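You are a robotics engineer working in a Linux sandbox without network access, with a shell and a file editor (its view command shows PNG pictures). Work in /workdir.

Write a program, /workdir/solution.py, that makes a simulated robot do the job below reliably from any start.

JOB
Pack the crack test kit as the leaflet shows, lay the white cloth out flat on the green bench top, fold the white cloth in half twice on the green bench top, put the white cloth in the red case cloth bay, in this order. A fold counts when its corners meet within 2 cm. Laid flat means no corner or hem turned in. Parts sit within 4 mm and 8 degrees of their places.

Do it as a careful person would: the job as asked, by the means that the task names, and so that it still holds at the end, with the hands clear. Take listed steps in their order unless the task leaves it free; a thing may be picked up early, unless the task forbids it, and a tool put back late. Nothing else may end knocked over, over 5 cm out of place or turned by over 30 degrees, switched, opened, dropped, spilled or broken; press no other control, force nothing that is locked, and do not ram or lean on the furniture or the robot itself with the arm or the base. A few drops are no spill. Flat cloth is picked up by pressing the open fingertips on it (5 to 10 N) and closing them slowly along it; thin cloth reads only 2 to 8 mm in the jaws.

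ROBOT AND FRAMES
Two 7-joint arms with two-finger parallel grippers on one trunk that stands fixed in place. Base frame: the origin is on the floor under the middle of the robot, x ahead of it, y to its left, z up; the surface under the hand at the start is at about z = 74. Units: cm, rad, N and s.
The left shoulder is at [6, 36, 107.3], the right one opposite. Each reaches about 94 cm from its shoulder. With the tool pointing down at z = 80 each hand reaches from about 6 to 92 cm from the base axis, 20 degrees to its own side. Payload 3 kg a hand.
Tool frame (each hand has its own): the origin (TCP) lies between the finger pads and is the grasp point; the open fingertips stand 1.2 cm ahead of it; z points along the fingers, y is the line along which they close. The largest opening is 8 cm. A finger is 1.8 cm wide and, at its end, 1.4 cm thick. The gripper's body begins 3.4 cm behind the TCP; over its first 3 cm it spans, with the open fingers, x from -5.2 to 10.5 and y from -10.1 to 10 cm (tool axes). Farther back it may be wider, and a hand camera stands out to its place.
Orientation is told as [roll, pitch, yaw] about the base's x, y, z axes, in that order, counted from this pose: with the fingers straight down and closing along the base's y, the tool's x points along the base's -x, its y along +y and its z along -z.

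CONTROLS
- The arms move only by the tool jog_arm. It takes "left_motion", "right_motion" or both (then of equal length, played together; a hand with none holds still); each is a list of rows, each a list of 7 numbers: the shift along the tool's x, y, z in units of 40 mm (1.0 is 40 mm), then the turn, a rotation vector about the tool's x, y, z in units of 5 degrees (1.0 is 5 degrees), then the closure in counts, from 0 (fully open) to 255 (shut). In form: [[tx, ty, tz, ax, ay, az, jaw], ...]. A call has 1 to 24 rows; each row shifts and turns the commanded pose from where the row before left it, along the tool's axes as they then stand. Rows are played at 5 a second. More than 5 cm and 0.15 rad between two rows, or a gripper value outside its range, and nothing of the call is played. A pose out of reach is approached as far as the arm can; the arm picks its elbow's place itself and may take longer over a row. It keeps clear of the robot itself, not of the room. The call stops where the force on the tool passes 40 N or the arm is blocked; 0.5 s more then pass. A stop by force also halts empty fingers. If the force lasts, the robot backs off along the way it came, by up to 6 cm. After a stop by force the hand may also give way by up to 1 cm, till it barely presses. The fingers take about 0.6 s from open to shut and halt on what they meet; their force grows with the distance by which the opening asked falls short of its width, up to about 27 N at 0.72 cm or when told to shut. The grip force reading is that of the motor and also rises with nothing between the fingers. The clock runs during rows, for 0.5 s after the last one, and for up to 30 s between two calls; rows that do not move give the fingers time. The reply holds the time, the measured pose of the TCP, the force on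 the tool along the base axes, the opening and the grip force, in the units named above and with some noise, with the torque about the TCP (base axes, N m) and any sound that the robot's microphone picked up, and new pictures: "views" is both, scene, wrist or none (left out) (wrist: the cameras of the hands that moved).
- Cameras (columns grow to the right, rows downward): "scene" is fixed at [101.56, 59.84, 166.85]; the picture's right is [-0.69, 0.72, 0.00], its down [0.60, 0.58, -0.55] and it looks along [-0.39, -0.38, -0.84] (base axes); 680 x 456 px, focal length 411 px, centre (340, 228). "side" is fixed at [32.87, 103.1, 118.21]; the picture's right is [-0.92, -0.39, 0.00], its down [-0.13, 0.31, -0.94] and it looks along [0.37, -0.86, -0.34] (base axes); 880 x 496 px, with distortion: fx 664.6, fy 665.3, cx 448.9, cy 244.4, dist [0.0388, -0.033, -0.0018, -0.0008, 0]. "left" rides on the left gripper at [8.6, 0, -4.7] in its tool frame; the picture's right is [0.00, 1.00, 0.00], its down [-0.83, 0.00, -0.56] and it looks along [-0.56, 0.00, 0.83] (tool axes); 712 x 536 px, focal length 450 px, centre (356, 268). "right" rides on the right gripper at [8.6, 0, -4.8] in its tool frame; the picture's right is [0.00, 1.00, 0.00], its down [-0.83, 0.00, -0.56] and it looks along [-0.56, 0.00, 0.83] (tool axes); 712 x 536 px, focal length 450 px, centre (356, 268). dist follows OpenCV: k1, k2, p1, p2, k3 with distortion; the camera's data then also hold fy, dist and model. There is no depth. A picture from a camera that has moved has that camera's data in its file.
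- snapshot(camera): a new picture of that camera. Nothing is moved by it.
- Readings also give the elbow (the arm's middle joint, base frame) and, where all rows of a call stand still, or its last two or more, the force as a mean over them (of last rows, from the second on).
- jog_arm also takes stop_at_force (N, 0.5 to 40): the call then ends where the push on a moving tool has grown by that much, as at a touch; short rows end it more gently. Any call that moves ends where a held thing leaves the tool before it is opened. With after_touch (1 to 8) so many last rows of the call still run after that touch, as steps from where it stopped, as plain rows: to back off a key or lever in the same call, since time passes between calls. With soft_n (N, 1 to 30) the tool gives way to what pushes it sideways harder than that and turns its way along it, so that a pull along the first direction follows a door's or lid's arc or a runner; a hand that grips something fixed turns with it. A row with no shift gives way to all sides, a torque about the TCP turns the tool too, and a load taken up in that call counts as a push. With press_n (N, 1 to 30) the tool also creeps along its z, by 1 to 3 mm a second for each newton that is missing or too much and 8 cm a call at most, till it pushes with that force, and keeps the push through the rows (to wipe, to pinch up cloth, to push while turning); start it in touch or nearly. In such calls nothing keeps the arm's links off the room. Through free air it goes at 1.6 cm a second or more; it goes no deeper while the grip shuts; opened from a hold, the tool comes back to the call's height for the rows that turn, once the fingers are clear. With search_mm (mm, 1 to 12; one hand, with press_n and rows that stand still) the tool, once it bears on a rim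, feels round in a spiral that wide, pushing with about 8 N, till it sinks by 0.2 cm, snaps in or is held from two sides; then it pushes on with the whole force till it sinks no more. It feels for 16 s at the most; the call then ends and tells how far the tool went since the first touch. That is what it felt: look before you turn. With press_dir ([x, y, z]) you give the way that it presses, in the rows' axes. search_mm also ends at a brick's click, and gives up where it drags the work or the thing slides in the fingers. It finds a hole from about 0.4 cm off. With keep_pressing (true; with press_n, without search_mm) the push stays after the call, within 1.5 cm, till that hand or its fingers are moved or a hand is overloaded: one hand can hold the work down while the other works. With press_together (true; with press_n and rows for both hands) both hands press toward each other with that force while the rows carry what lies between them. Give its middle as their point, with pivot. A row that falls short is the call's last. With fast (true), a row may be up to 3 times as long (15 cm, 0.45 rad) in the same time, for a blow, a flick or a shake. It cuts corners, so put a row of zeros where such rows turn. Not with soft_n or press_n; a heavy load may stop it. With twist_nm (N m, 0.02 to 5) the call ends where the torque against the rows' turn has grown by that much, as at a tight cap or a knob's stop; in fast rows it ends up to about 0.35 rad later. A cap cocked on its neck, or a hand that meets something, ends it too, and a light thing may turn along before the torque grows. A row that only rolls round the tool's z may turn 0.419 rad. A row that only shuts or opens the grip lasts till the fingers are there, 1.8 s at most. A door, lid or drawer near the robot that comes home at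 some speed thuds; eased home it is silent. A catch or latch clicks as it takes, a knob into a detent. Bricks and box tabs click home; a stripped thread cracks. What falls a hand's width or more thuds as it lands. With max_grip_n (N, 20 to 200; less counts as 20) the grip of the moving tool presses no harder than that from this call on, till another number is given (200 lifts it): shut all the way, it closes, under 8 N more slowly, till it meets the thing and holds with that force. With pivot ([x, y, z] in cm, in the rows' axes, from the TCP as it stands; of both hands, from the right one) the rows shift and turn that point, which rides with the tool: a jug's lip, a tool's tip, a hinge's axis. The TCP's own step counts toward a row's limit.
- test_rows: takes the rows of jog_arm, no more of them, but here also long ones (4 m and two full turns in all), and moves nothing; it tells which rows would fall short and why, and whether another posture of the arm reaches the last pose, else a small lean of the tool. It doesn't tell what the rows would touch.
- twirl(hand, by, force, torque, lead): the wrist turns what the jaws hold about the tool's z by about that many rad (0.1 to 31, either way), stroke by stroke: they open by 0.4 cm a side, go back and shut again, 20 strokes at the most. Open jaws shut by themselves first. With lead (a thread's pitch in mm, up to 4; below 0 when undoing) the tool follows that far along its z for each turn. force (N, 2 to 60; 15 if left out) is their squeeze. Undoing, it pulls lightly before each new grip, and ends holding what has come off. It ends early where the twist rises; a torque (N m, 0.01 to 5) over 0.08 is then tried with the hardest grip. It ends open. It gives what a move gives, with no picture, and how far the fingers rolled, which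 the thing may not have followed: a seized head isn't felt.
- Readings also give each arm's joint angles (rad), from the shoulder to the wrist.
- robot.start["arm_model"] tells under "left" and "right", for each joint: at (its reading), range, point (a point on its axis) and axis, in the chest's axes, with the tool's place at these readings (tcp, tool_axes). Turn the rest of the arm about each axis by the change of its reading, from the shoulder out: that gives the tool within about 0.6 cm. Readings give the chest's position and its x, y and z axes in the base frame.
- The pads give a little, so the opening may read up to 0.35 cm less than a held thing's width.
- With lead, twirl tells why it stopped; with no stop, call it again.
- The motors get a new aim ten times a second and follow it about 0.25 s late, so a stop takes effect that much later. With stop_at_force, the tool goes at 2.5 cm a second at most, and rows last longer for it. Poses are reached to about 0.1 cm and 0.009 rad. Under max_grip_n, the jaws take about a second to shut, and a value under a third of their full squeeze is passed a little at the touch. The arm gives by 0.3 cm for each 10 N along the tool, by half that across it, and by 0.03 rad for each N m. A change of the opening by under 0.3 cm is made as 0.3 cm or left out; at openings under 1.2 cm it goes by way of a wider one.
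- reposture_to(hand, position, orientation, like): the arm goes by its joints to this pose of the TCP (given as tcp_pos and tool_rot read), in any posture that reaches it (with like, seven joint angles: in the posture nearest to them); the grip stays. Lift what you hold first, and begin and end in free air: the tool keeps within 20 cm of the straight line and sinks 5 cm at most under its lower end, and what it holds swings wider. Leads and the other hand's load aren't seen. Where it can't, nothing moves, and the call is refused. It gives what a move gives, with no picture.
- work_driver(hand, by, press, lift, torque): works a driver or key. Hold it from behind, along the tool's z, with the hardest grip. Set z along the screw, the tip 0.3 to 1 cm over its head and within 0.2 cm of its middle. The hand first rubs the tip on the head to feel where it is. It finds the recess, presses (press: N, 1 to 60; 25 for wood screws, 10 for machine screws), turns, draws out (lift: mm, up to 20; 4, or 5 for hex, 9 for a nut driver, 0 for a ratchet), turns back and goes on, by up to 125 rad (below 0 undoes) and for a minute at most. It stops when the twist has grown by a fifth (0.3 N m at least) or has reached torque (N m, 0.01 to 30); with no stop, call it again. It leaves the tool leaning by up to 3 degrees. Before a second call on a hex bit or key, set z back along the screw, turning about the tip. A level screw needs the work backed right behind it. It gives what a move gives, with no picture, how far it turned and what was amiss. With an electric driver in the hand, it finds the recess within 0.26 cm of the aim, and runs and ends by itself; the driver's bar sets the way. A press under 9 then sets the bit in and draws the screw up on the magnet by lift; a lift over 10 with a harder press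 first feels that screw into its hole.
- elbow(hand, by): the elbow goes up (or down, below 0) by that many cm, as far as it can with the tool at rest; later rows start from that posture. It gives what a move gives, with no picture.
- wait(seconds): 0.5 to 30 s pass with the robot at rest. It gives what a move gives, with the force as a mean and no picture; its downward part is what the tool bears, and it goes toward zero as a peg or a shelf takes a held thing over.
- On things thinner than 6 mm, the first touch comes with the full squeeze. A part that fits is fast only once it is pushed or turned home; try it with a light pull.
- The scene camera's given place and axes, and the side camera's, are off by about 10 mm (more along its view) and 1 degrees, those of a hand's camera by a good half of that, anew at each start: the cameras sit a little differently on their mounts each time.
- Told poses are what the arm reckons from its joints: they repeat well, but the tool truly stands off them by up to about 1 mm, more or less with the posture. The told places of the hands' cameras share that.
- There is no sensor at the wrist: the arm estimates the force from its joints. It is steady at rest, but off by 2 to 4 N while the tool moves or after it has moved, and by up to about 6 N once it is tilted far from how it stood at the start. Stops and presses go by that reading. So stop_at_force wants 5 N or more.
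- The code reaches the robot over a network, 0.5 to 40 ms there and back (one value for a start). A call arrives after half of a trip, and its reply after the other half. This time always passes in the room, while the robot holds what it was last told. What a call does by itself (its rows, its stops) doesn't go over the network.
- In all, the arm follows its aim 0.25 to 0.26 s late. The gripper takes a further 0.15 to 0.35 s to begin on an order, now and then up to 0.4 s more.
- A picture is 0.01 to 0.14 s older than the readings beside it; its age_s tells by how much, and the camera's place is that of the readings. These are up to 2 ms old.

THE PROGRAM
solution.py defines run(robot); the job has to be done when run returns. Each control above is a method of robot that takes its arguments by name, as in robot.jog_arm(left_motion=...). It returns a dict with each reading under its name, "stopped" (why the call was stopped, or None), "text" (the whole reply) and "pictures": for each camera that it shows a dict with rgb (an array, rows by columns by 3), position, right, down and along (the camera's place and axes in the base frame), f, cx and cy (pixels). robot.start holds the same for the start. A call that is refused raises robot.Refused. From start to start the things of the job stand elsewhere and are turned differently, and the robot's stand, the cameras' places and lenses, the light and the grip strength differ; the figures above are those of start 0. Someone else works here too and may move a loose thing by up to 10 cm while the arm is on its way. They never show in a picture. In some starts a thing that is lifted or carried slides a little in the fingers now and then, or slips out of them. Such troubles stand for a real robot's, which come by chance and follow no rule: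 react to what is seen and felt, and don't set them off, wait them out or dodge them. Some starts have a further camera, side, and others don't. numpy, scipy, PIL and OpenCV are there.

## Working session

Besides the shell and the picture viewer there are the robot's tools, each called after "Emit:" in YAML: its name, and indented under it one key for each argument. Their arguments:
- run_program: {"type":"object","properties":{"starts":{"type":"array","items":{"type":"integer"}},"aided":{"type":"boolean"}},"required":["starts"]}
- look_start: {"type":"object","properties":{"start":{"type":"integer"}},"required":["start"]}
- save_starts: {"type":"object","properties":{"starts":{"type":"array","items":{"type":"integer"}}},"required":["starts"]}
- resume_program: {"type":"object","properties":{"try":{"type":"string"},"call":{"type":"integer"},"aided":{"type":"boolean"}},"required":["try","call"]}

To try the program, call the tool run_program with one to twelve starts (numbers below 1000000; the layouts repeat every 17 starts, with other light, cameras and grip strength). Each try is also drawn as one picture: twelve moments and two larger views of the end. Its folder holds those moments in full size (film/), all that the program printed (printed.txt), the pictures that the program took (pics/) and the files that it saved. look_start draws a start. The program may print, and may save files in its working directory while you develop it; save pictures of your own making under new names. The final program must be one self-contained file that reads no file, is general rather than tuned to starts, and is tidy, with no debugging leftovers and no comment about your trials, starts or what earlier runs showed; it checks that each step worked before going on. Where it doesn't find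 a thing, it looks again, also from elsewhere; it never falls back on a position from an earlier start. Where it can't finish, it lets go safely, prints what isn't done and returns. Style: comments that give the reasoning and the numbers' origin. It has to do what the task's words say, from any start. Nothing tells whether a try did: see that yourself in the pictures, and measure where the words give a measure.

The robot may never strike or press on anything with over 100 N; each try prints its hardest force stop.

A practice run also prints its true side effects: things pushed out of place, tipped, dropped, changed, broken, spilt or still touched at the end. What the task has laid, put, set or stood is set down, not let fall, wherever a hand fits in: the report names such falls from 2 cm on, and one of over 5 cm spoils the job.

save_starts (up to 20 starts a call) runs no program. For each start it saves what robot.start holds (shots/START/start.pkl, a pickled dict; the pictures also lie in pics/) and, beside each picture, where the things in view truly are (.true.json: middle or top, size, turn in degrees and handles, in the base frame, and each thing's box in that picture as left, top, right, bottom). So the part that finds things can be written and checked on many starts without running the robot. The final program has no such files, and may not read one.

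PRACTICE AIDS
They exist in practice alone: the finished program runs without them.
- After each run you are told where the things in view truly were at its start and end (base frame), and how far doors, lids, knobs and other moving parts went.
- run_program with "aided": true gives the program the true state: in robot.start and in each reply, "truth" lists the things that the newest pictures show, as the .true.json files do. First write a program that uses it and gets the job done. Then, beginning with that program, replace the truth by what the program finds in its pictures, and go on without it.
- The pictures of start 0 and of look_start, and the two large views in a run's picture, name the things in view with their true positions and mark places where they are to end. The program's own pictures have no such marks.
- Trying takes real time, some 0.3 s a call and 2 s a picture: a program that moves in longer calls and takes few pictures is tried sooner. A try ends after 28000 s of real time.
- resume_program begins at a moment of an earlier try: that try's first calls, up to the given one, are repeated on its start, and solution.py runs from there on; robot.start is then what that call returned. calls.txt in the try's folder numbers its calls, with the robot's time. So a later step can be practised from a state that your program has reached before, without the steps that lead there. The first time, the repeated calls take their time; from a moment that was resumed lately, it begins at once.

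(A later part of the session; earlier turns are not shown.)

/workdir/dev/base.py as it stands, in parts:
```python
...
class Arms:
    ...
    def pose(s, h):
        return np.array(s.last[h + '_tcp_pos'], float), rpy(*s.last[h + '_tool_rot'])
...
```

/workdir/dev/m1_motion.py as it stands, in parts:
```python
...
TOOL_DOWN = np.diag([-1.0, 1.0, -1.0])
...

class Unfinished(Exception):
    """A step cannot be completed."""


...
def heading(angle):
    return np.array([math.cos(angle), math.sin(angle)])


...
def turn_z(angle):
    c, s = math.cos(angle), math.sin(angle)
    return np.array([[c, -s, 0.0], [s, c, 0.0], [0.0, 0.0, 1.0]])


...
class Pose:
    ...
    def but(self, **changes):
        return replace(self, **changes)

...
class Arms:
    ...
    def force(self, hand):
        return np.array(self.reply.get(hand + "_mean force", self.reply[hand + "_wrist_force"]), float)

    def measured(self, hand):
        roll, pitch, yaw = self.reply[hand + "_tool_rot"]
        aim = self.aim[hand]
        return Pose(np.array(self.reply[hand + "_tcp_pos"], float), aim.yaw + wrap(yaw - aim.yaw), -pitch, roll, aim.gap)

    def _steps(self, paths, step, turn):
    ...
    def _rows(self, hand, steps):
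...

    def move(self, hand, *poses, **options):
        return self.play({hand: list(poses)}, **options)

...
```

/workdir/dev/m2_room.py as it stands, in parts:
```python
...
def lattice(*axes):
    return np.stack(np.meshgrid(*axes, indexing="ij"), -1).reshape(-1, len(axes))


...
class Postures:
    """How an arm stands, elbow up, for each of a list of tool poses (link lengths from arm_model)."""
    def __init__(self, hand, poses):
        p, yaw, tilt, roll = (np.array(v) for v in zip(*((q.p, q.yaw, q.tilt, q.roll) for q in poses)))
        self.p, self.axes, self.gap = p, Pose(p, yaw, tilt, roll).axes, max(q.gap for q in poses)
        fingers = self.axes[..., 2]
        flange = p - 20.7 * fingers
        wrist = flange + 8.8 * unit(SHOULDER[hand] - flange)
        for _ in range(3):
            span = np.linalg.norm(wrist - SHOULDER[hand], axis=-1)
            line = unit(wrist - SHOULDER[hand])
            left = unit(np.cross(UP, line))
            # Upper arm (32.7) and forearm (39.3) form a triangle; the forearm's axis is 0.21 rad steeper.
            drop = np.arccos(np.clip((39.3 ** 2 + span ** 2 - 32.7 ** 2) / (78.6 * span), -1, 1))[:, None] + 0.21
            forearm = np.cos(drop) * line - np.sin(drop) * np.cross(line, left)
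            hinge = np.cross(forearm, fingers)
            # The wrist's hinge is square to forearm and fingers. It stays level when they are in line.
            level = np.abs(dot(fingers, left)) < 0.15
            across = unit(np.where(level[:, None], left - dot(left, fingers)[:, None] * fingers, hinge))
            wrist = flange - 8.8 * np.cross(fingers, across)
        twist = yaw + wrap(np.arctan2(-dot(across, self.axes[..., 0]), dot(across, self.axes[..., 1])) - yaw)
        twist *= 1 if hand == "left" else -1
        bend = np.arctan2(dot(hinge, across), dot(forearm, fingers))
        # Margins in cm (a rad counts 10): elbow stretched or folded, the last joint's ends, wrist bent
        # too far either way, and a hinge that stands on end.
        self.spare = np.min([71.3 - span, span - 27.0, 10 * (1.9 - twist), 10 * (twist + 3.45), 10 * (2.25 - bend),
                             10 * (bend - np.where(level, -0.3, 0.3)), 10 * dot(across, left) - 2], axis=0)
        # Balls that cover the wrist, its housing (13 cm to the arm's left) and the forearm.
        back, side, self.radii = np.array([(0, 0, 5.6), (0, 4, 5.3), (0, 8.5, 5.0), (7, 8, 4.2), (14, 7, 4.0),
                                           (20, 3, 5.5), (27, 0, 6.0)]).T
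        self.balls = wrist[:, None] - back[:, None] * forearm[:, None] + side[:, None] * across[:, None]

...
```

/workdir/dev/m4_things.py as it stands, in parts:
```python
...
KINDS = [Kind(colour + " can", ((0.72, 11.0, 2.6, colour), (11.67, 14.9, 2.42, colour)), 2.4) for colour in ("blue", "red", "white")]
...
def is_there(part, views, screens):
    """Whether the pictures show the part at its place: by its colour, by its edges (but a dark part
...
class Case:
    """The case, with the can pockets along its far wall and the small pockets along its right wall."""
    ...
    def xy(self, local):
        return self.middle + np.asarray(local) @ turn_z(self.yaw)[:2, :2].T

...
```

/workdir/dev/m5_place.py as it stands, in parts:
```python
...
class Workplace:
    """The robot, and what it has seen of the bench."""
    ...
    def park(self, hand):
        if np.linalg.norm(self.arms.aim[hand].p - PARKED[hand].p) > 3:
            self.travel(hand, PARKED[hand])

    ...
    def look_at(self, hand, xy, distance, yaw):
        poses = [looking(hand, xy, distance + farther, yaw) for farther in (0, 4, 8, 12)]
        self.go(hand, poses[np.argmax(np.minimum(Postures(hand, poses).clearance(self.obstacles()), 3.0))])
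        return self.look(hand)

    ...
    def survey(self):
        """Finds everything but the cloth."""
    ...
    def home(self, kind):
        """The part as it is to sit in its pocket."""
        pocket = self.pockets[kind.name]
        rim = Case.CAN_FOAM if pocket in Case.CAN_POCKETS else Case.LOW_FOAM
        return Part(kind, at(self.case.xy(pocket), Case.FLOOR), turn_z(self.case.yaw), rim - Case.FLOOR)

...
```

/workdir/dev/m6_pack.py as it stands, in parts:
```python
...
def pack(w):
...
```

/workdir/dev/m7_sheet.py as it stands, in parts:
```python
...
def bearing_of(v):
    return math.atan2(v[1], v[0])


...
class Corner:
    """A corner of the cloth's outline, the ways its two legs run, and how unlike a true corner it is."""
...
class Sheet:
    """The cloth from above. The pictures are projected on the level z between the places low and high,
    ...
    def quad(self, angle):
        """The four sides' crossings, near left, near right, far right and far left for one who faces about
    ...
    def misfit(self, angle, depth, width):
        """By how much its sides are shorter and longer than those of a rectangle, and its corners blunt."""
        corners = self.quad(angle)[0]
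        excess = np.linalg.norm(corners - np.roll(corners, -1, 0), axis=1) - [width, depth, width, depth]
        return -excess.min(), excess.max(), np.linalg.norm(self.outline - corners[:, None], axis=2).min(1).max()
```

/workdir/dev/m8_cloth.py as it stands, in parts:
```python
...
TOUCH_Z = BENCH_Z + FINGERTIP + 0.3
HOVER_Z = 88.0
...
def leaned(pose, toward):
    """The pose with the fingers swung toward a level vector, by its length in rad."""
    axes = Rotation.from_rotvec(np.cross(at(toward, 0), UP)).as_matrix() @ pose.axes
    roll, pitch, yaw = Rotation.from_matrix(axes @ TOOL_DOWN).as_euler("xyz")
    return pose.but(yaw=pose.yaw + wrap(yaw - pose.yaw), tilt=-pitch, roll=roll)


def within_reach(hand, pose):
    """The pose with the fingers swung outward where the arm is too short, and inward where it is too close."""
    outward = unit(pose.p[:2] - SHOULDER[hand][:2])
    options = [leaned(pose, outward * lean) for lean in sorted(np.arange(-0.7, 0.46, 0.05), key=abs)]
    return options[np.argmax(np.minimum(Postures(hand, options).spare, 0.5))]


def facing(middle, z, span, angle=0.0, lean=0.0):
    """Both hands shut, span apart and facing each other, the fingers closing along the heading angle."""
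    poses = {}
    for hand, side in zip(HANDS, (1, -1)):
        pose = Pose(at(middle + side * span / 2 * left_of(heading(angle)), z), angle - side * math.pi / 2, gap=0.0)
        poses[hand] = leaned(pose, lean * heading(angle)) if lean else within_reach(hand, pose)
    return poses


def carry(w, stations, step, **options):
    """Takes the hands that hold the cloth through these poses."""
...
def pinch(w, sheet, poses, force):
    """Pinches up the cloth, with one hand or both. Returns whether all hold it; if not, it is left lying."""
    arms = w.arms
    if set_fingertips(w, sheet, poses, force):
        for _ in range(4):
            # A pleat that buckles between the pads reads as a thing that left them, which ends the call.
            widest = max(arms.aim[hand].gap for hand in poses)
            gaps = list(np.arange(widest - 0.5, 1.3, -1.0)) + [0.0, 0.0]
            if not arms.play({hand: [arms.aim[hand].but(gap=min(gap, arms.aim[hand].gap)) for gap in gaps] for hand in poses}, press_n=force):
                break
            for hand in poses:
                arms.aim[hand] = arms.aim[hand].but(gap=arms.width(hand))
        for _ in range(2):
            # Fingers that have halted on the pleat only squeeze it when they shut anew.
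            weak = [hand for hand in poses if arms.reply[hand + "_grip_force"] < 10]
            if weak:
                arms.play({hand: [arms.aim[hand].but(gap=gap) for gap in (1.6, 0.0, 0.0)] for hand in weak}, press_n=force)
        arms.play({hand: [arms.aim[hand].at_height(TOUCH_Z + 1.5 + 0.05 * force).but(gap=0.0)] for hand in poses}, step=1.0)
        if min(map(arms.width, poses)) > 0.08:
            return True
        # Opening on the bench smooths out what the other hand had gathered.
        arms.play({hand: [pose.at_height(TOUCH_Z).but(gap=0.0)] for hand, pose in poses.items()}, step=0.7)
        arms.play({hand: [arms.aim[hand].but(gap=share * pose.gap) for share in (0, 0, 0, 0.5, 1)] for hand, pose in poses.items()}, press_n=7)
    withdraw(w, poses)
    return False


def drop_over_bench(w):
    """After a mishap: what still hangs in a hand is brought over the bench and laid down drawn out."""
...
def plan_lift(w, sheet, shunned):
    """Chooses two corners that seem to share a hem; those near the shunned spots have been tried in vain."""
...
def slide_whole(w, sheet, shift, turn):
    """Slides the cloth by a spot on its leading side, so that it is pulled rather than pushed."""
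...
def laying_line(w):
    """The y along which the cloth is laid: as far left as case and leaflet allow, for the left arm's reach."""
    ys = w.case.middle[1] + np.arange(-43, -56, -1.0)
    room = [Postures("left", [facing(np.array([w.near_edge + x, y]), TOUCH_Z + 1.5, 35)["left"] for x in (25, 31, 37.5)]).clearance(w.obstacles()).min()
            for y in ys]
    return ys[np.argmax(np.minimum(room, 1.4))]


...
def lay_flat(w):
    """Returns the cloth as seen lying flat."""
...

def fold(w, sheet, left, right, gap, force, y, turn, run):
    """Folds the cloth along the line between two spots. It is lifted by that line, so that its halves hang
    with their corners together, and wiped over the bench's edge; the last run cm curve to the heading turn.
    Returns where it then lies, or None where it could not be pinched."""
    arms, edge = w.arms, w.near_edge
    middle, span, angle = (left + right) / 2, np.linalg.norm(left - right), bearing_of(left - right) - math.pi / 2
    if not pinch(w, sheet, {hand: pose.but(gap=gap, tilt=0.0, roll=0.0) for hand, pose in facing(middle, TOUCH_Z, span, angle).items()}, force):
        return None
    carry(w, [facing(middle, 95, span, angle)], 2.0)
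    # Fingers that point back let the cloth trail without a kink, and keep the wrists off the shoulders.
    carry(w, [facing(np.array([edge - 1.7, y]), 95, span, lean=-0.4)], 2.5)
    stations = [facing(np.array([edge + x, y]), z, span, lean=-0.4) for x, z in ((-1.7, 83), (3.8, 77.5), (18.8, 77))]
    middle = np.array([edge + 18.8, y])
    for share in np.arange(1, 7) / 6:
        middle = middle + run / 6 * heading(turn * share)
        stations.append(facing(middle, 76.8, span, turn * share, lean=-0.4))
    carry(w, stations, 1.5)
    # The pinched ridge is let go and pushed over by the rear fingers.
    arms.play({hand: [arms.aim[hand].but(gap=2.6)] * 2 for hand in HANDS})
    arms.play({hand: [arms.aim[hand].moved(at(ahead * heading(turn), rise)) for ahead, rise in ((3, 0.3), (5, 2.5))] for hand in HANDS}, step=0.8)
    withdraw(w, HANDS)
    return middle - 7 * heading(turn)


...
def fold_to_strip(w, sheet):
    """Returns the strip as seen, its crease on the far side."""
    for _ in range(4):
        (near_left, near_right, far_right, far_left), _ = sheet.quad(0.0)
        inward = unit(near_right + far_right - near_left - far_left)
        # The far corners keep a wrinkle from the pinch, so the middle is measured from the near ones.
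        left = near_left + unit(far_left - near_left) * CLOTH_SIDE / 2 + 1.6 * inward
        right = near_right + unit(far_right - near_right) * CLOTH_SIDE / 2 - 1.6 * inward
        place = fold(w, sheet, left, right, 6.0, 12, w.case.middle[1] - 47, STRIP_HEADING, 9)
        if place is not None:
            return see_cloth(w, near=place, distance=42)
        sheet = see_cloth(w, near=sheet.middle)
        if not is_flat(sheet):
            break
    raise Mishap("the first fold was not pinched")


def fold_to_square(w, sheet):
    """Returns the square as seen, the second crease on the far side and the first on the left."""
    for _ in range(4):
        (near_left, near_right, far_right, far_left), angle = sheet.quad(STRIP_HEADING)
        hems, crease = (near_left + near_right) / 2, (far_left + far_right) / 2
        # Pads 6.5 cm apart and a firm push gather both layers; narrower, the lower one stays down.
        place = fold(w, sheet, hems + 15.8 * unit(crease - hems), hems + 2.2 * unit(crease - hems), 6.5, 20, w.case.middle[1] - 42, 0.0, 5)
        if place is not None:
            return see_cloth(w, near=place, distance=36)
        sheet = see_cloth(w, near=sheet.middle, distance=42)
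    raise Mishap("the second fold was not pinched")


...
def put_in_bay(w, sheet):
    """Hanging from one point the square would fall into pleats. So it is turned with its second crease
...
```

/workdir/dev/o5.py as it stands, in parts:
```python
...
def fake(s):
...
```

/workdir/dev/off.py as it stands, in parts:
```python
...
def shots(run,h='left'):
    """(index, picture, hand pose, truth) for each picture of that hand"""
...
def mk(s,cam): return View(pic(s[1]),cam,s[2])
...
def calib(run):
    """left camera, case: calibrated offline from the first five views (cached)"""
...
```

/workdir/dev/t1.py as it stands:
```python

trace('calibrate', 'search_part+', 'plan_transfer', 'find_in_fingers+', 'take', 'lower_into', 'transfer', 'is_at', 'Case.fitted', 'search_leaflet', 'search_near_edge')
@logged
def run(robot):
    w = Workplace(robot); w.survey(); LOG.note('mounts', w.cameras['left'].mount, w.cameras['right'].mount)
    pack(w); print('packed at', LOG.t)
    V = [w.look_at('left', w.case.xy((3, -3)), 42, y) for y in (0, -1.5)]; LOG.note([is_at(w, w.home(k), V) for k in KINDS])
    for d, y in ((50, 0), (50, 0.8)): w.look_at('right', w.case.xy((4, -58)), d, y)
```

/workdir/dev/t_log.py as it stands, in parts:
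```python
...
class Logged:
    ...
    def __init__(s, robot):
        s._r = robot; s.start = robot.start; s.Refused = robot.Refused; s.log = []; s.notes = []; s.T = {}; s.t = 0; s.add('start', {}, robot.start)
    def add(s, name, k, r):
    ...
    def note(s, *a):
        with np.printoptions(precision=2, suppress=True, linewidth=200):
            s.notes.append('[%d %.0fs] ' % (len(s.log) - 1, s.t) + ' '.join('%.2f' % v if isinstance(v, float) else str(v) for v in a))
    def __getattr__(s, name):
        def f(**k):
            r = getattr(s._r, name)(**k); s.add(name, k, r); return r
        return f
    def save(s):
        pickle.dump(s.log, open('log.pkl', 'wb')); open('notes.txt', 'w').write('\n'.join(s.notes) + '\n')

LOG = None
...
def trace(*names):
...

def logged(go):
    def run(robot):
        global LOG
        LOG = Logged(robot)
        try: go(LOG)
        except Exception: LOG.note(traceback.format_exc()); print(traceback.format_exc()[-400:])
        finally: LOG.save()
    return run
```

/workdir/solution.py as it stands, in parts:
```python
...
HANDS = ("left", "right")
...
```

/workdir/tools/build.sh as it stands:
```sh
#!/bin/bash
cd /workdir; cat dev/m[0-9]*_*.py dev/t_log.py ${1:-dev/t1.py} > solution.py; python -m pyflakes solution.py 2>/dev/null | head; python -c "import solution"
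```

```bash
cd /workdir && cat > dev/o6.py <<'E'
__name__='x'
exec(open('/workdir/dev/o5.py').read())
import copy
run='044_start21'; cam,case,rc=calib(run); R=shots(run,'right'); V=[mk(s,rc) for s in R[-2:]]; T0=np.array(R[-1][3]['white cloth']['own_corners'])[:,:2]
e=case.middle[0]-21.3; S0=Sheet(V,(e+.5,case.middle[1]-98.5),(e+60.5,case.middle[1]+10),74.3,[case.footprint]); C0=S0.corners()
class Moved(Sheet):
    def __init__(s,base,Rm,t):
        s.b,s.R,s.t=base,Rm,t; s.f=lambda p:p@Rm.T+t; s.middle=s.f(base.middle); s.depth=base.depth
    def inner_spots(s,d): return s.f(s.b.inner_spots(d))
    def corners(s): return [Corner(s.f(c.xy),tuple(s.R@l for l in c.legs),c.doubt) for c in C0]
    def read(s,l,xy): return s.b.read(l,(xy-s.t)@s.R)
got=[]
def slide(w,sheet,hand,pose,shift,turn): got.append((hand,pose.p[:2].round(),round(pose.yaw,1),shift.round(),turn))
for n in range(17):
    w,T=fake(n)
    for k in KINDS: w.parts[k.name]=w.home(k)
    c=np.array(T['white cloth']['own_corners'])[:,:2]; a=bearing_of(c[3]-c[1])-bearing_of(T0[3]-T0[1]); Rm=turn_z(a)[:2,:2]
    s=Moved(S0,Rm,c[3]-Rm@T0[3]); t=time.time()
    try:
        shift,turn,P=plan_lift(w,s,[]); got.clear()
        if turn or shift.any(): slide_whole(w,s,shift,turn)
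        print(n,w.case.middle,'ABCD'[np.linalg.norm(c-P['left'].p[:2],axis=1).argmin()]+'ABCD'[np.linalg.norm(c-P['right'].p[:2],axis=1).argmin()],shift,round(turn,2),[str(g) for g in got[0][:3]] if got else '',end=' ')
    except Unfinished as x: print(n,x,end=' ')
    y=laying_line(w); F=facing(np.array([w.near_edge+37.5,y]),77,35)
    print('y',y-w.case.middle[1],'far',[(round(q.tilt,2),round(q.roll,2),round(Postures(h,[q]).spare[0],1)) for h,q in F.items()],'%.1fs'%(time.time()-t))
E
python dev/o6.py | sed 's/np.float64//g'
cat > dev/t2.py <<'E'

def run(robot):
    import re
    A = Arms(robot)
    for e, cy in [(39.2,35),(34.2,25),(34.2,30),(29.2,20),(44.2,35),(29.2,25),(39.2,20),(24.2,35),(34.2,40)]:
        X = lambda x, y: np.array([e + x, cy + y]); out = []
        ways = dict(lay=[facing(X(14, -45), 114, 29), facing(X(-3.2, -45), 114, 29)] + [facing(X(x, -45), z, 34.3) for x, z in ((-3.2, 114), (-3.2, 105), (11.5, 103), (24.5, 90), (37.5, 77))],
          f1=[facing(X(22.5, -45), 95, 34)] + [facing(X(x, -47), z, 34, lean=-.4) for x, z in ((-1.7, 95), (-1.7, 83), (3.8, 77.5), (18.8, 77))] + [facing(X(27, -43.5), 77, 34, .7, -.4)],
          f2=[facing(X(20, -47), 77, 13.6, -.87), facing(X(20, -47), 95, 13.6, -.87)] + [facing(X(x, -42), z, 13.6, lean=-.4) for x, z in ((-1.7, 95), (-1.7, 83), (3.8, 77.5), (23.8, 77))])
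        for name, way in ways.items():
            steps = A._steps({h: [q[h] for q in way] for h in HANDS}, 400, 10)
            r = robot.test_rows(**{h + '_motion': A._rows(h, steps) for h in HANDS})
            if 'short' in r['text']: out.append(name + ': ' + re.sub('no clear posture.*?here|would fall short|hand ', '', r['text'])[:260])
        print(e, cy, out)
E
bash tools/build.sh dev/t2.py
```

```text
0 [60.5 35. ] DC [-6.  4.] 0.0 ['right', '[ 57. -15.]', '-1.2'] y -47.0 far [((0.0), (0.0), (2.4)), ((-0.0), (-0.0), (8.0))] 2.7s
1 [55.5 25. ] DC [-6. 16.] 0.0 ['right', '[ 52. -26.]', '-1.2'] y -43.0 far [((0.0), (0.0), (4.3)), ((-0.0), (-0.0), (8.0))] 3.1s
2 [55.5 30. ] DC [-8.  4.] 0.0 ['right', '[ 51. -19.]', '-1.2'] y -43.0 far [((0.0), (0.0), (6.5)), ((-0.0), (-0.0), (8.0))] 2.8s
3 [50.5 20. ] DC [-8.  6.] 0.0 ['right', '[ 46. -29.]', '-1.2'] y -43.0 far [((0.0), (0.0), (5.9)), ((-0.0), (-0.0), (8.0))] 3.0s
4 [55.5 30. ] DC [-12.  12.] 0.0 ['right', '[ 56. -23.]', '-1.2'] y -43.0 far [((0.0), (0.0), (6.5)), ((-0.0), (-0.0), (8.0))] 3.0s
5 [55.5 35. ] DC [-10.   8.] 0.0 ['right', '[ 52. -20.]', '-1.2'] y -44.0 far [((0.0), (0.0), (8.0)), ((-0.0), (-0.0), (8.0))] 3.1s
6 [60.5 35. ] DC [-6.  4.] 0.0 ['right', '[ 54. -21.]', '-0.9'] y -43.0 far [((0.0), (0.0), (3.9)), ((-0.0), (-0.0), (7.9))] 2.6s
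7 [55.5 25. ] DC [-8.  8.] 0.0 ['right', '[ 55. -30.]', '-0.9'] y -43.0 far [((0.0), (0.0), (4.3)), ((-0.0), (-0.0), (8.0))] 2.7s
8 [65.5 35. ] DC [-6. 12.] 0.0 ['right', '[ 61. -14.]', '-1.2'] y -46.0 far [((0.05), (0.14), (1.0)), ((-0.0), (-0.0), (3.3))] 3.0s
9 [60.5 35. ] DC [-8.  8.] 0.0 ['right', '[ 56. -20.]', '-1.2'] y -47.0 far [((0.0), (0.0), (2.4)), ((-0.0), (-0.0), (8.0))] 2.7s
10 [50.5 25. ] DC [-14.  14.] 0.0 ['right', '[ 51. -27.]', '-1.2'] y -43.0 far [((0.0), (0.0), (8.0)), ((-0.0), (-0.0), (8.0))] 3.1s
11 [60.5 20. ] DC [-10.  10.] 0.35 ['right', '[ 63. -34.]', '-1.8'] y -43.0 far [((0.1), (0.17), (1.1)), ((-0.0), (-0.0), (8.0))] 4.7s
12 [60.5 35. ] DC [-8. 14.] 0.0 ['right', '[ 57. -16.]', '1.8'] y -47.0 far [((0.0), (0.0), (2.4)), ((-0.0), (-0.0), (8.0))] 2.9s
13 [50.5 20. ] DC [-6.  8.] 0.0 ['right', '[ 44. -30.]', '-1.2'] y -43.0 far [((0.0), (0.0), (5.9)), ((-0.0), (-0.0), (8.0))] 2.6s
14 [45.5 35. ] DC [0. 0.] 0.0  y -43.0 far [((0.0), (0.0), (8.0)), ((-0.0), (-0.0), (7.3))] 1.3s
15 [55.5 40. ] DC [-4.  2.] 0.0 ['right', '[ 51. -13.]', '-1.2'] y -47.0 far [((0.0), (0.0), (8.0)), ((-0.0), (-0.0), (8.0))] 2.6s
16 [60.5 30. ] DC [-10.  16.] 0.0 ['right', '[ 58. -23.]', '-1.2'] y -43.0 far [((0.0), (0.0), (2.0)), ((-0.0), (-0.0), (8.0))] 3.0s
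```

Emit:
run_program:
  starts: [2]

```text
start 2: the program ran to its end; ended at 3 s after 27 calls; force stops 0; side effects: none; picture: runs/045_start2/film.png
truly, at the start (base frame, cm): blue cleaner can middle [62.7, -0.9, 81.5], turned 39.0 degrees; red dye can middle [53.6, 5.8, 81.5], turned -50.0 degrees; white developer can middle [44.2, 0.7, 81.5], turned -156.0 degrees; inspection torch middle [71.4, 9.2, 79.6], turned 99.0 degrees; stand magnifier middle [55.2, -7.4, 76.3], turned -77.0 degrees; brass block brush middle [42.8, -10.8, 76.0], turned -20.0 degrees; white cloth middle [60.1, -25.0, 74.6], its own corners [[48.9, -22.8, 74.2], [40.4, -38.3, 74.1], [73.2, -30.1, 74.1], [80.2, -10.2, 74.1]], 54% lying open; green bench top top [65.5, 0.0, 74.0], turned -90.0 degrees; red case cloth bay top [50.9, 33.8, 74.4], turned -90.0 degrees; red case middle [55.5, 30.0, 76.4], turned -90.0 degrees; test kit leaflet middle [86.1, 32.7, 87.3], turned -89.0 degrees
truly, at the end (base frame, cm): blue cleaner can middle [62.7, -0.9, 81.5], turned 39.0 degrees; red dye can middle [53.6, 5.8, 81.5], turned -50.0 degrees; white developer can middle [44.2, 0.7, 81.5], turned -156.0 degrees; inspection torch middle [71.4, 9.2, 79.6], turned 99.0 degrees; stand magnifier middle [55.2, -7.4, 76.3], turned -77.0 degrees; brass block brush middle [42.8, -10.8, 76.0], turned -20.0 degrees; white cloth middle [60.1, -25.0, 74.6], its own corners [[48.9, -22.8, 74.2], [40.4, -38.3, 74.1], [73.2, -30.1, 74.1], [80.2, -10.2, 74.1]], 54% lying open; green bench top top [65.5, 0.0, 74.0], turned -90.0 degrees; red case cloth bay top [50.9, 33.8, 74.4], turned -90.0 degrees; red case middle [55.5, 30.0, 76.4], turned -90.0 degrees; test kit leaflet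 middle [86.1, 32.7, 87.3], turned -89.0 degrees
39.2 35 ['f2: left : row 6 (row 6: the arm would meet the other arm; short by 2.9 cm and 0.0 rad; another posture of the arm reaches the last pose)']
34.2 25 ['f2: left : row 6 (row 6: the arm would meet the other arm; short by 4.8 cm and 0.0 rad; another posture of the arm reaches the last pose)']
34.2 30 ['f2: left : row 6 (row 6: the arm would meet the other arm; short by 4.0 cm and 0.0 rad; another posture of the arm reaches the last pose)']
29.2 20 ['f2: left : row 6 (row 6: the arm would meet the other arm; short by 5.4 cm and 0.0 rad; another posture of the arm reaches the last pose)']
44.2 35 ['f1: right : row 6 (row 6: the arm is stretched; short by 5.6 cm and 0.192 rad; ; it does with the tool turned by [-0.017, -0.506, 0.14] rad about the base axes)', 'f2: left : row 6 (row 6: the arm would meet the other arm; short by 5.9 cm and 0.0 rad; another posture of the arm reaches the last pose)']
29.2 25 ['f2: left : row 6 (row 6: the arm would meet the other arm; short by 2.5 cm and 0.0 rad; another posture of the arm reaches the last pose)']
39.2 20 ['f2: left : row 2, 6 (row 2: the arm would meet the other arm; short by 1.7 cm and 0.0 rad; ; it does with the tool turned by [0.0, -0.524, 0.0] rad about the base axes)']
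24.2 35 []
34.2 40 []
```

```bash
cd /workdir && python - <<'E'
p='dev/m2_room.py'; s=open(p).read()
s=s.replace('''        self.spare = np.min([71.3 - span, span - 27.0, 10 * (1.9 - twist), 10 * (twist + 3.45), 10 * (2.25 - bend),
''','''        self.elbow_spare = np.minimum(71.3 - span, span - 27.0)
        self.spare = np.min([self.elbow_spare, 10 * (1.9 - twist), 10 * (twist + 3.45), 10 * (2.25 - bend),
''')
open(p,'w').write(s)
p='dev/m8_cloth.py'; s=open(p).read()
s=s.replace("Postures(hand, options).spare, 0.5","Postures(hand, options).elbow_spare, 0.5")
s=s.replace('''def facing(middle, z, span, angle=0.0, lean=0.0):''','''def facing(middle, z, span, angle=0.0, lean=0.0, splay=0.0):''')
s=s.replace("angle - side * math.pi / 2, gap=0.0)\n        poses[hand] = leaned(pose, lean * heading(angle)) if lean else within_reach(hand, pose)","angle - side * math.pi / 2, splay, gap=0.0)\n        poses[hand] = within_reach(hand, leaned(pose, lean * heading(angle)))")
open(p,'w').write(s)
E
cat > dev/t2.py <<'E'

def run(robot):
    import re
    A = Arms(robot)
    for e, cy in [(39.2,35),(34.2,25),(29.2,20),(44.2,35),(39.2,20),(24.2,35)]:
        X = lambda x, y: np.array([e + x, cy + y]); out = []
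        for name, y, sp, l, ang in [('base', -36, 0, -.4, 0), ('s.15', -36, .15, -.4, 0), ('s.3', -36, .3, -.4, 0), ('l0', -36, 0, 0, 0), ('a-.3', -36, 0, -.4, -.3), ('a.3', -36, 0, -.4, .3)]:
            way = [facing(X(20, -47), 100, 20, -.87), facing(X(20, -47), 77, 13.6, -.87, 0, sp), facing(X(20, -47), 95, 13.6, -.87, 0, sp)] + [facing(X(x, y), z, 13.6, 0, -.4, sp) for x, z in ((-1.7, 95), (-1.7, 83), (3.8, 77.5))]
            way += [facing(X(x, y), 77, 13.6, ang * s, -.4 + (l + .4) * s, sp) for x, s in ((11, .4), (18.8, .8), (23.8, 1), (28.8, 1))]
            steps = A._steps({h: [q[h] for q in way] for h in HANDS}, 400, 10)
            r = robot.test_rows(**{h + '_motion': A._rows(h, steps) for h in HANDS})
            out.append(name + ':' + ' '.join('%s%s %s %s' % (h[0], a, b[-9:], c) for h, a, b, c in re.findall(r'(left|right) hand would fall short: row ([\d, ]+)\(row \d+: (.*?); short by ([\d.]+)', r['text'])))
        print(e, cy, ' | '.join(out))
E
bash tools/build.sh dev/t2.py
```

```text
(no output)
```

Emit:
run_program:
  starts: [2]

```text
start 2: the program ran to its end; ended at 9 s after 36 calls; force stops 0; side effects: none; picture: runs/046_start2/film.png
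truly, at the start (base frame, cm): blue cleaner can middle [62.7, -0.9, 81.5], turned 39.0 degrees; red dye can middle [53.6, 5.8, 81.5], turned -50.0 degrees; white developer can middle [44.2, 0.7, 81.5], turned -156.0 degrees; inspection torch middle [71.4, 9.2, 79.6], turned 99.0 degrees; stand magnifier middle [55.2, -7.4, 76.3], turned -77.0 degrees; brass block brush middle [42.8, -10.8, 76.0], turned -20.0 degrees; white cloth middle [60.1, -25.0, 74.6], its own corners [[48.9, -22.8, 74.2], [40.4, -38.3, 74.1], [73.2, -30.1, 74.1], [80.2, -10.2, 74.1]], 54% lying open; green bench top top [65.5, 0.0, 74.0], turned -90.0 degrees; red case cloth bay top [50.9, 33.8, 74.4], turned -90.0 degrees; red case middle [55.5, 30.0, 76.4], turned -90.0 degrees; test kit leaflet middle [86.1, 32.7, 87.3], turned -89.0 degrees
truly, at the end (base frame, cm): blue cleaner can middle [62.7, -0.9, 81.5], turned 39.0 degrees; red dye can middle [53.6, 5.8, 81.5], turned -50.0 degrees; white developer can middle [44.2, 0.7, 81.5], turned -156.0 degrees; inspection torch middle [71.4, 9.2, 79.6], turned 99.0 degrees; stand magnifier middle [55.2, -7.4, 76.3], turned -77.0 degrees; brass block brush middle [42.8, -10.8, 76.0], turned -20.0 degrees; white cloth middle [60.1, -25.0, 74.6], its own corners [[48.9, -22.8, 74.2], [40.4, -38.3, 74.1], [73.2, -30.1, 74.1], [80.2, -10.2, 74.1]], 54% lying open; green bench top top [65.5, 0.0, 74.0], turned -90.0 degrees; red case cloth bay top [50.9, 33.8, 74.4], turned -90.0 degrees; red case middle [55.5, 30.0, 76.4], turned -90.0 degrees; test kit leaflet middle [86.1, 32.7, 87.3], turned -89.0 degrees
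39.2 35 base:l9  other arm 2.8 | s.15: | s.3: | l0: | a-.3:l8  other arm 3.0 | a.3:l10  other arm 3.5
34.2 25 base:l9  other arm 5.0 | s.15: | s.3: | l0: | a-.3:l8  other arm 3.4 | a.3:l10  other arm 2.4
29.2 20 base:l9  other arm 3.4 | s.15:l2  other arm 1.3 | s.3: | l0: | a-.3:l8, 9  other arm 5.4 | a.3:l9  other arm 3.6
44.2 35 base:l9  other arm 4.8 | s.15: | s.3: | l0: | a-.3:l8, 9, 10  other arm 4.0 | a.3:l9  other arm 1.6
39.2 20 base:l8, 9  other arm 2.7 | s.15: | s.3: | l0:l10  other arm 1.6 | a-.3:l8, 9  other arm 7.5 | a.3:l9  other arm 1.3
24.2 35 base: | s.15: | s.3: | l0: | a-.3: | a.3:
```

```bash
cd /workdir && python - <<'E'
p='dev/m1_motion.py'; s=open(p).read()
s=s.replace('''    def move(self, hand, *poses, **options):''','''    def would_reach(self, paths):
        steps = self._steps(paths, 400.0, 10.0)
        return "fall short" not in self.robot.test_rows(**{hand + "_motion": self._rows(hand, steps) for hand in paths})["text"]

    def move(self, hand, *poses, **options):''')
open(p,'w').write(s)
p='dev/m8_cloth.py'; s=open(p).read()
a=s.index('def fold(w'); b=s.index('    # The pinched ridge is let go')
s=s[:a]+'''def fold(w, sheet, left, right, gap, force, y, turn, run, last_lean):
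    """Folds the cloth along the line between two spots. It is lifted by that line, so that its halves hang
    with their corners together, and wiped over the bench's edge; the last run cm curve to the heading turn.
    Returns where it then lies, or None where it could not be pinched."""
    arms, edge = w.arms, w.near_edge
    start, span, angle = (left + right) / 2, np.linalg.norm(left - right), bearing_of(left - right) - math.pi / 2
    # Fingers that point back let the cloth trail without a kink, and keep the wrists off the shoulders.
    way = [(start, HOVER_Z, angle, 0.0), (start, TOUCH_Z, angle, 0.0), (start, 95, angle, 0.0)]
    way += [(np.array([edge + x, y]), z, 0.0, -0.4) for x, z in ((-1.7, 95), (-1.7, 83), (3.8, 77.5))]
    middle = np.array([edge + 18.8, y])
    for share in np.arange(7) / 6:
        way.append((middle, 76.9, turn * share, last_lean))
        middle = middle + run / 6 * heading(turn * (share + 1 / 6))
    # Where the wrists would meet, the hands are splayed.
    for splay in (0.0, 0.15, 0.3):
        stations = [facing(xy, z, span, its_angle, lean, splay) for xy, z, its_angle, lean in way]
        if arms.would_reach({hand: [poses[hand] for poses in stations] for hand in HANDS}):
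            break
    if not pinch(w, sheet, {hand: pose.but(gap=gap) for hand, pose in stations[1].items()}, force):
        return None
    carry(w, stations[2:4], 2.0)
    carry(w, stations[4:], 1.5)
'''+s[b:]
s=s.replace("STRIP_HEADING, 9)","STRIP_HEADING, 9, -0.4)").replace("w.case.middle[1] - 42, 0.0, 5)","w.case.middle[1] - 38, 0.0, 4, 0.0)")
s=s.replace("return middle - 7 * heading(turn)","return middle - 8 * heading(turn)")
open(p,'w').write(s)
E
cat > dev/t1.py <<'E'

trace('calibrate', 'search_part', 'plan_transfer', 'find_in_fingers+', 'take', 'lower_into', 'transfer', 'is_there', 'find_again', 'Case.fitted', 'plan_lift', 'set_fingertips', 'pinch', 'is_flat', 'Sheet.misfit', 'Arms.would_reach', 'laying_line', 'slide+')
def cl(tag):
    t = LOG.T.get('white cloth') or {}; c = np.array(t.get('own_corners', np.zeros((4, 3))))
    d = lambda i, j: np.linalg.norm(c[i, :2] - c[j, :2])
    m = {'flat': t.get('lies_open'), 'strip': '%.1f/%.1f' % (d(0, 3), d(1, 2))}.get(tag, '%.1f' % max(d(i, j) for i in range(4) for j in range(4)))
    LOG.note('CLOTH', tag, m, c.tolist(), t.get('lies_open'), t.get('top_z')); LOG.line += ' %s %s' % (tag, m)
@logged
def run(robot):
    LOG.cap = 620; LOG.line = ''
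    w = Workplace(robot); w.survey(); LOG.note('mounts', w.cameras['left'].mount, w.cameras['right'].mount)
    pack(w); LOG.line += 'packed %d' % LOG.t
    for attempt in range(2):
        try:
            s = lay_flat(w); cl('flat')
            s = fold_to_strip(w, s); cl('strip'); s.misfit(.7, 18.5, 37)
            s = fold_to_square(w, s); cl('square'); s.misfit(0, 18.5, 18.5)
            s = put_in_bay(w, s); cl('bay'); s.misfit(1.57, 18.5, 18.5)
            break
        except Mishap as m:
            LOG.note('MISHAP', m); LOG.line += ' MISHAP'; drop_over_bench(w)
    for h in HANDS: w.park(h)
E
python - <<'E'
p='/workdir/dev/t_log.py'; s=open(p).read()
s=s.replace("s.t = 0; s.add","s.t = 0; s.cap = 1e9; s.line = ''; s.add")
s=s.replace('''        def f(**k):
''','''        def f(**k):
            if s.t > s.cap: raise RuntimeError('cap')
''')
s=s.replace("print(traceback.format_exc()[-400:])\n        finally: LOG.save()","LOG.line += ' ' + traceback.format_exc().strip().split('\\n')[-1][:90]\n        finally: LOG.save(); print(LOG.line)")
open(p,'w').write(s)
E
bash tools/build.sh; python dev/o6.py | cut -c1-60 | head -3
cat > /tmp/f.py <<'E'
# dry run of the cloth steps with a fake robot that only integrates rows
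__name__='x'
exec(open('/workdir/dev/o5.py').read())
import pickle
exec(open('/workdir/dev/m1_motion.py').read().split('class Unfinished')[0])
class Fake:
    def __init__(s):
        s.P={'left':(np.array([36.,52,110]),TOOL_DOWN.copy(),8.),'right':(np.array([36.,-52,110]),TOOL_DOWN.copy(),8.)}; s.n=0; s.start=s.rep()
    def rep(s):
        r={'stopped':None,'text':''}
        for h,(p,R,g) in s.P.items():
            r.update({h+'_tcp_pos':p,h+'_tool_rot':Rotation.from_matrix(R@TOOL_DOWN).as_euler('xyz'),h+'_width':max(g,.3),h+'_grip_force':20 if g<.1 else 0,h+'_wrist_force':[0,0,0]})
        return r
    def test_rows(s,**k): return {'text':''}
    def jog_arm(s,**k):
        for h in HANDS:
            rows=k.get(h+'_motion',[]); assert len(rows)<=24
            for r in rows:
                p,R,g=s.P[h]; assert np.linalg.norm(r[:3])*4<=5 and np.linalg.norm(r[3:6])*5/57.3<=.15,r
                s.P[h]=(p+R@np.array(r[:3])*4,R@Rotation.from_rotvec(np.array(r[3:6])*5,degrees=True).as_matrix(),8-r[6]*8/255)
            s.n+=len(rows)/ (2 if len([x for x in k if 'motion' in x])==2 else 1)
        return s.rep()
def rect(c,a,d,wd):
    s=Sheet.__new__(Sheet); s.low=np.array([20.,-80]); g=lattice(np.arange(700),np.arange(1300)).reshape(700,1300,2)*CELL+s.low
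    l=np.abs((g-c)@turn_z(a)[:2,:2]); s.mask=(l[...,0]<d/2)&(l[...,1]<wd/2); s.area=s.mask.sum()*.01; s.found=s.whole=True; s.light=s.mask*1.
    contour = max(cv2.findContours(s.mask.astype(np.uint8), cv2.RETR_EXTERNAL, cv2.CHAIN_APPROX_NONE)[0], key=len); s.outline=s.low+CELL*contour[:,0,::-1]; s.middle=np.array(c,float); s.depth=CELL*ndimage.distance_transform_edt(s.mask); return s
for n in (2,8,14,11):
    w,T=fake(n); w.robot=Fake(); w.arms=Arms(w.robot); e,cy=w.near_edge,w.case.middle[1]
    for k in KINDS: w.parts[k.name]=w.home(k)
    class V:
        def project(s,p): return p
        def read(s,p,c): return np.zeros(3)
    w.look=lambda h:V()
    Q=[rect((e+22,cy-45),.1,33,37),rect((e+22,cy-45),0,37,37),rect((e+20,cy-48),.7,18.5,37),rect((e+13,cy-38),0,18.5,18.5),rect(w.case.xy((-8.5,-38)),1.55,18.5,18.5)]
    def see_cloth(w,hand='right',near=None,distance=50):
        w.look_at(hand,Q[0].middle,distance,0.); return Q.pop(0) if len(Q)>1 else Q[0]
    def see_in_bay(w): return rect(w.case.xy(Case.BAY),1.55,18.5,18.5)
    def slide_whole(*a): print('slide',a[2:]); Q.insert(0,rect(a[1].middle+a[2],.1+a[3],33,37))
    s=lay_flat(w); print(n,'flat',w.robot.n,s.quad(0)[0].round(1).tolist(),s.misfit(0,37,37)); s=fold_to_strip(w,s); s=fold_to_square(w,s); put_in_bay(w,s); print(w.robot.n); drop_over_bench(w)
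E
python /tmp/f.py 2>&1 | sed 's/np.float64//g' | tail -20
```

```text
0 [60.5 35. ] DC [-6.  4.] 0.0 ['right', '[ 57. -15.]', '-1.
1 [55.5 25. ] DC [-6. 16.] 0.0 ['right', '[ 52. -26.]', '-1.
2 [55.5 30. ] DC [-8.  4.] 0.0 ['right', '[ 51. -19.]', '-1.
2 flat 171.0 [[37.8, 3.4], [37.8, -33.4], [74.6, -33.4], [74.6, 3.4]] ((0.20000237414129174), (-0.19999722394715747), (3.5390325142424855e-06))
661.0
8 flat 167.0 [[47.8, 8.4], [47.8, -28.4], [84.6, -28.4], [84.6, 8.4]] ((0.20000095302849275), (-0.20000060831110034), (2.3685727742786795e-06))
656.0
14 flat 167.0 [[27.8, 8.4], [27.8, -28.4], [64.6, -28.4], [64.6, 8.4]] ((0.20000110377839775), (-0.20000034939393885), (2.480181226940161e-06))
648.0
11 flat 170.0 [[42.8, -6.6], [42.8, -43.4], [79.6, -43.4], [79.6, -6.6]] ((0.20000244888775143), (-0.19999795763359884), (2.5462491175494635e-06))
670.0
```

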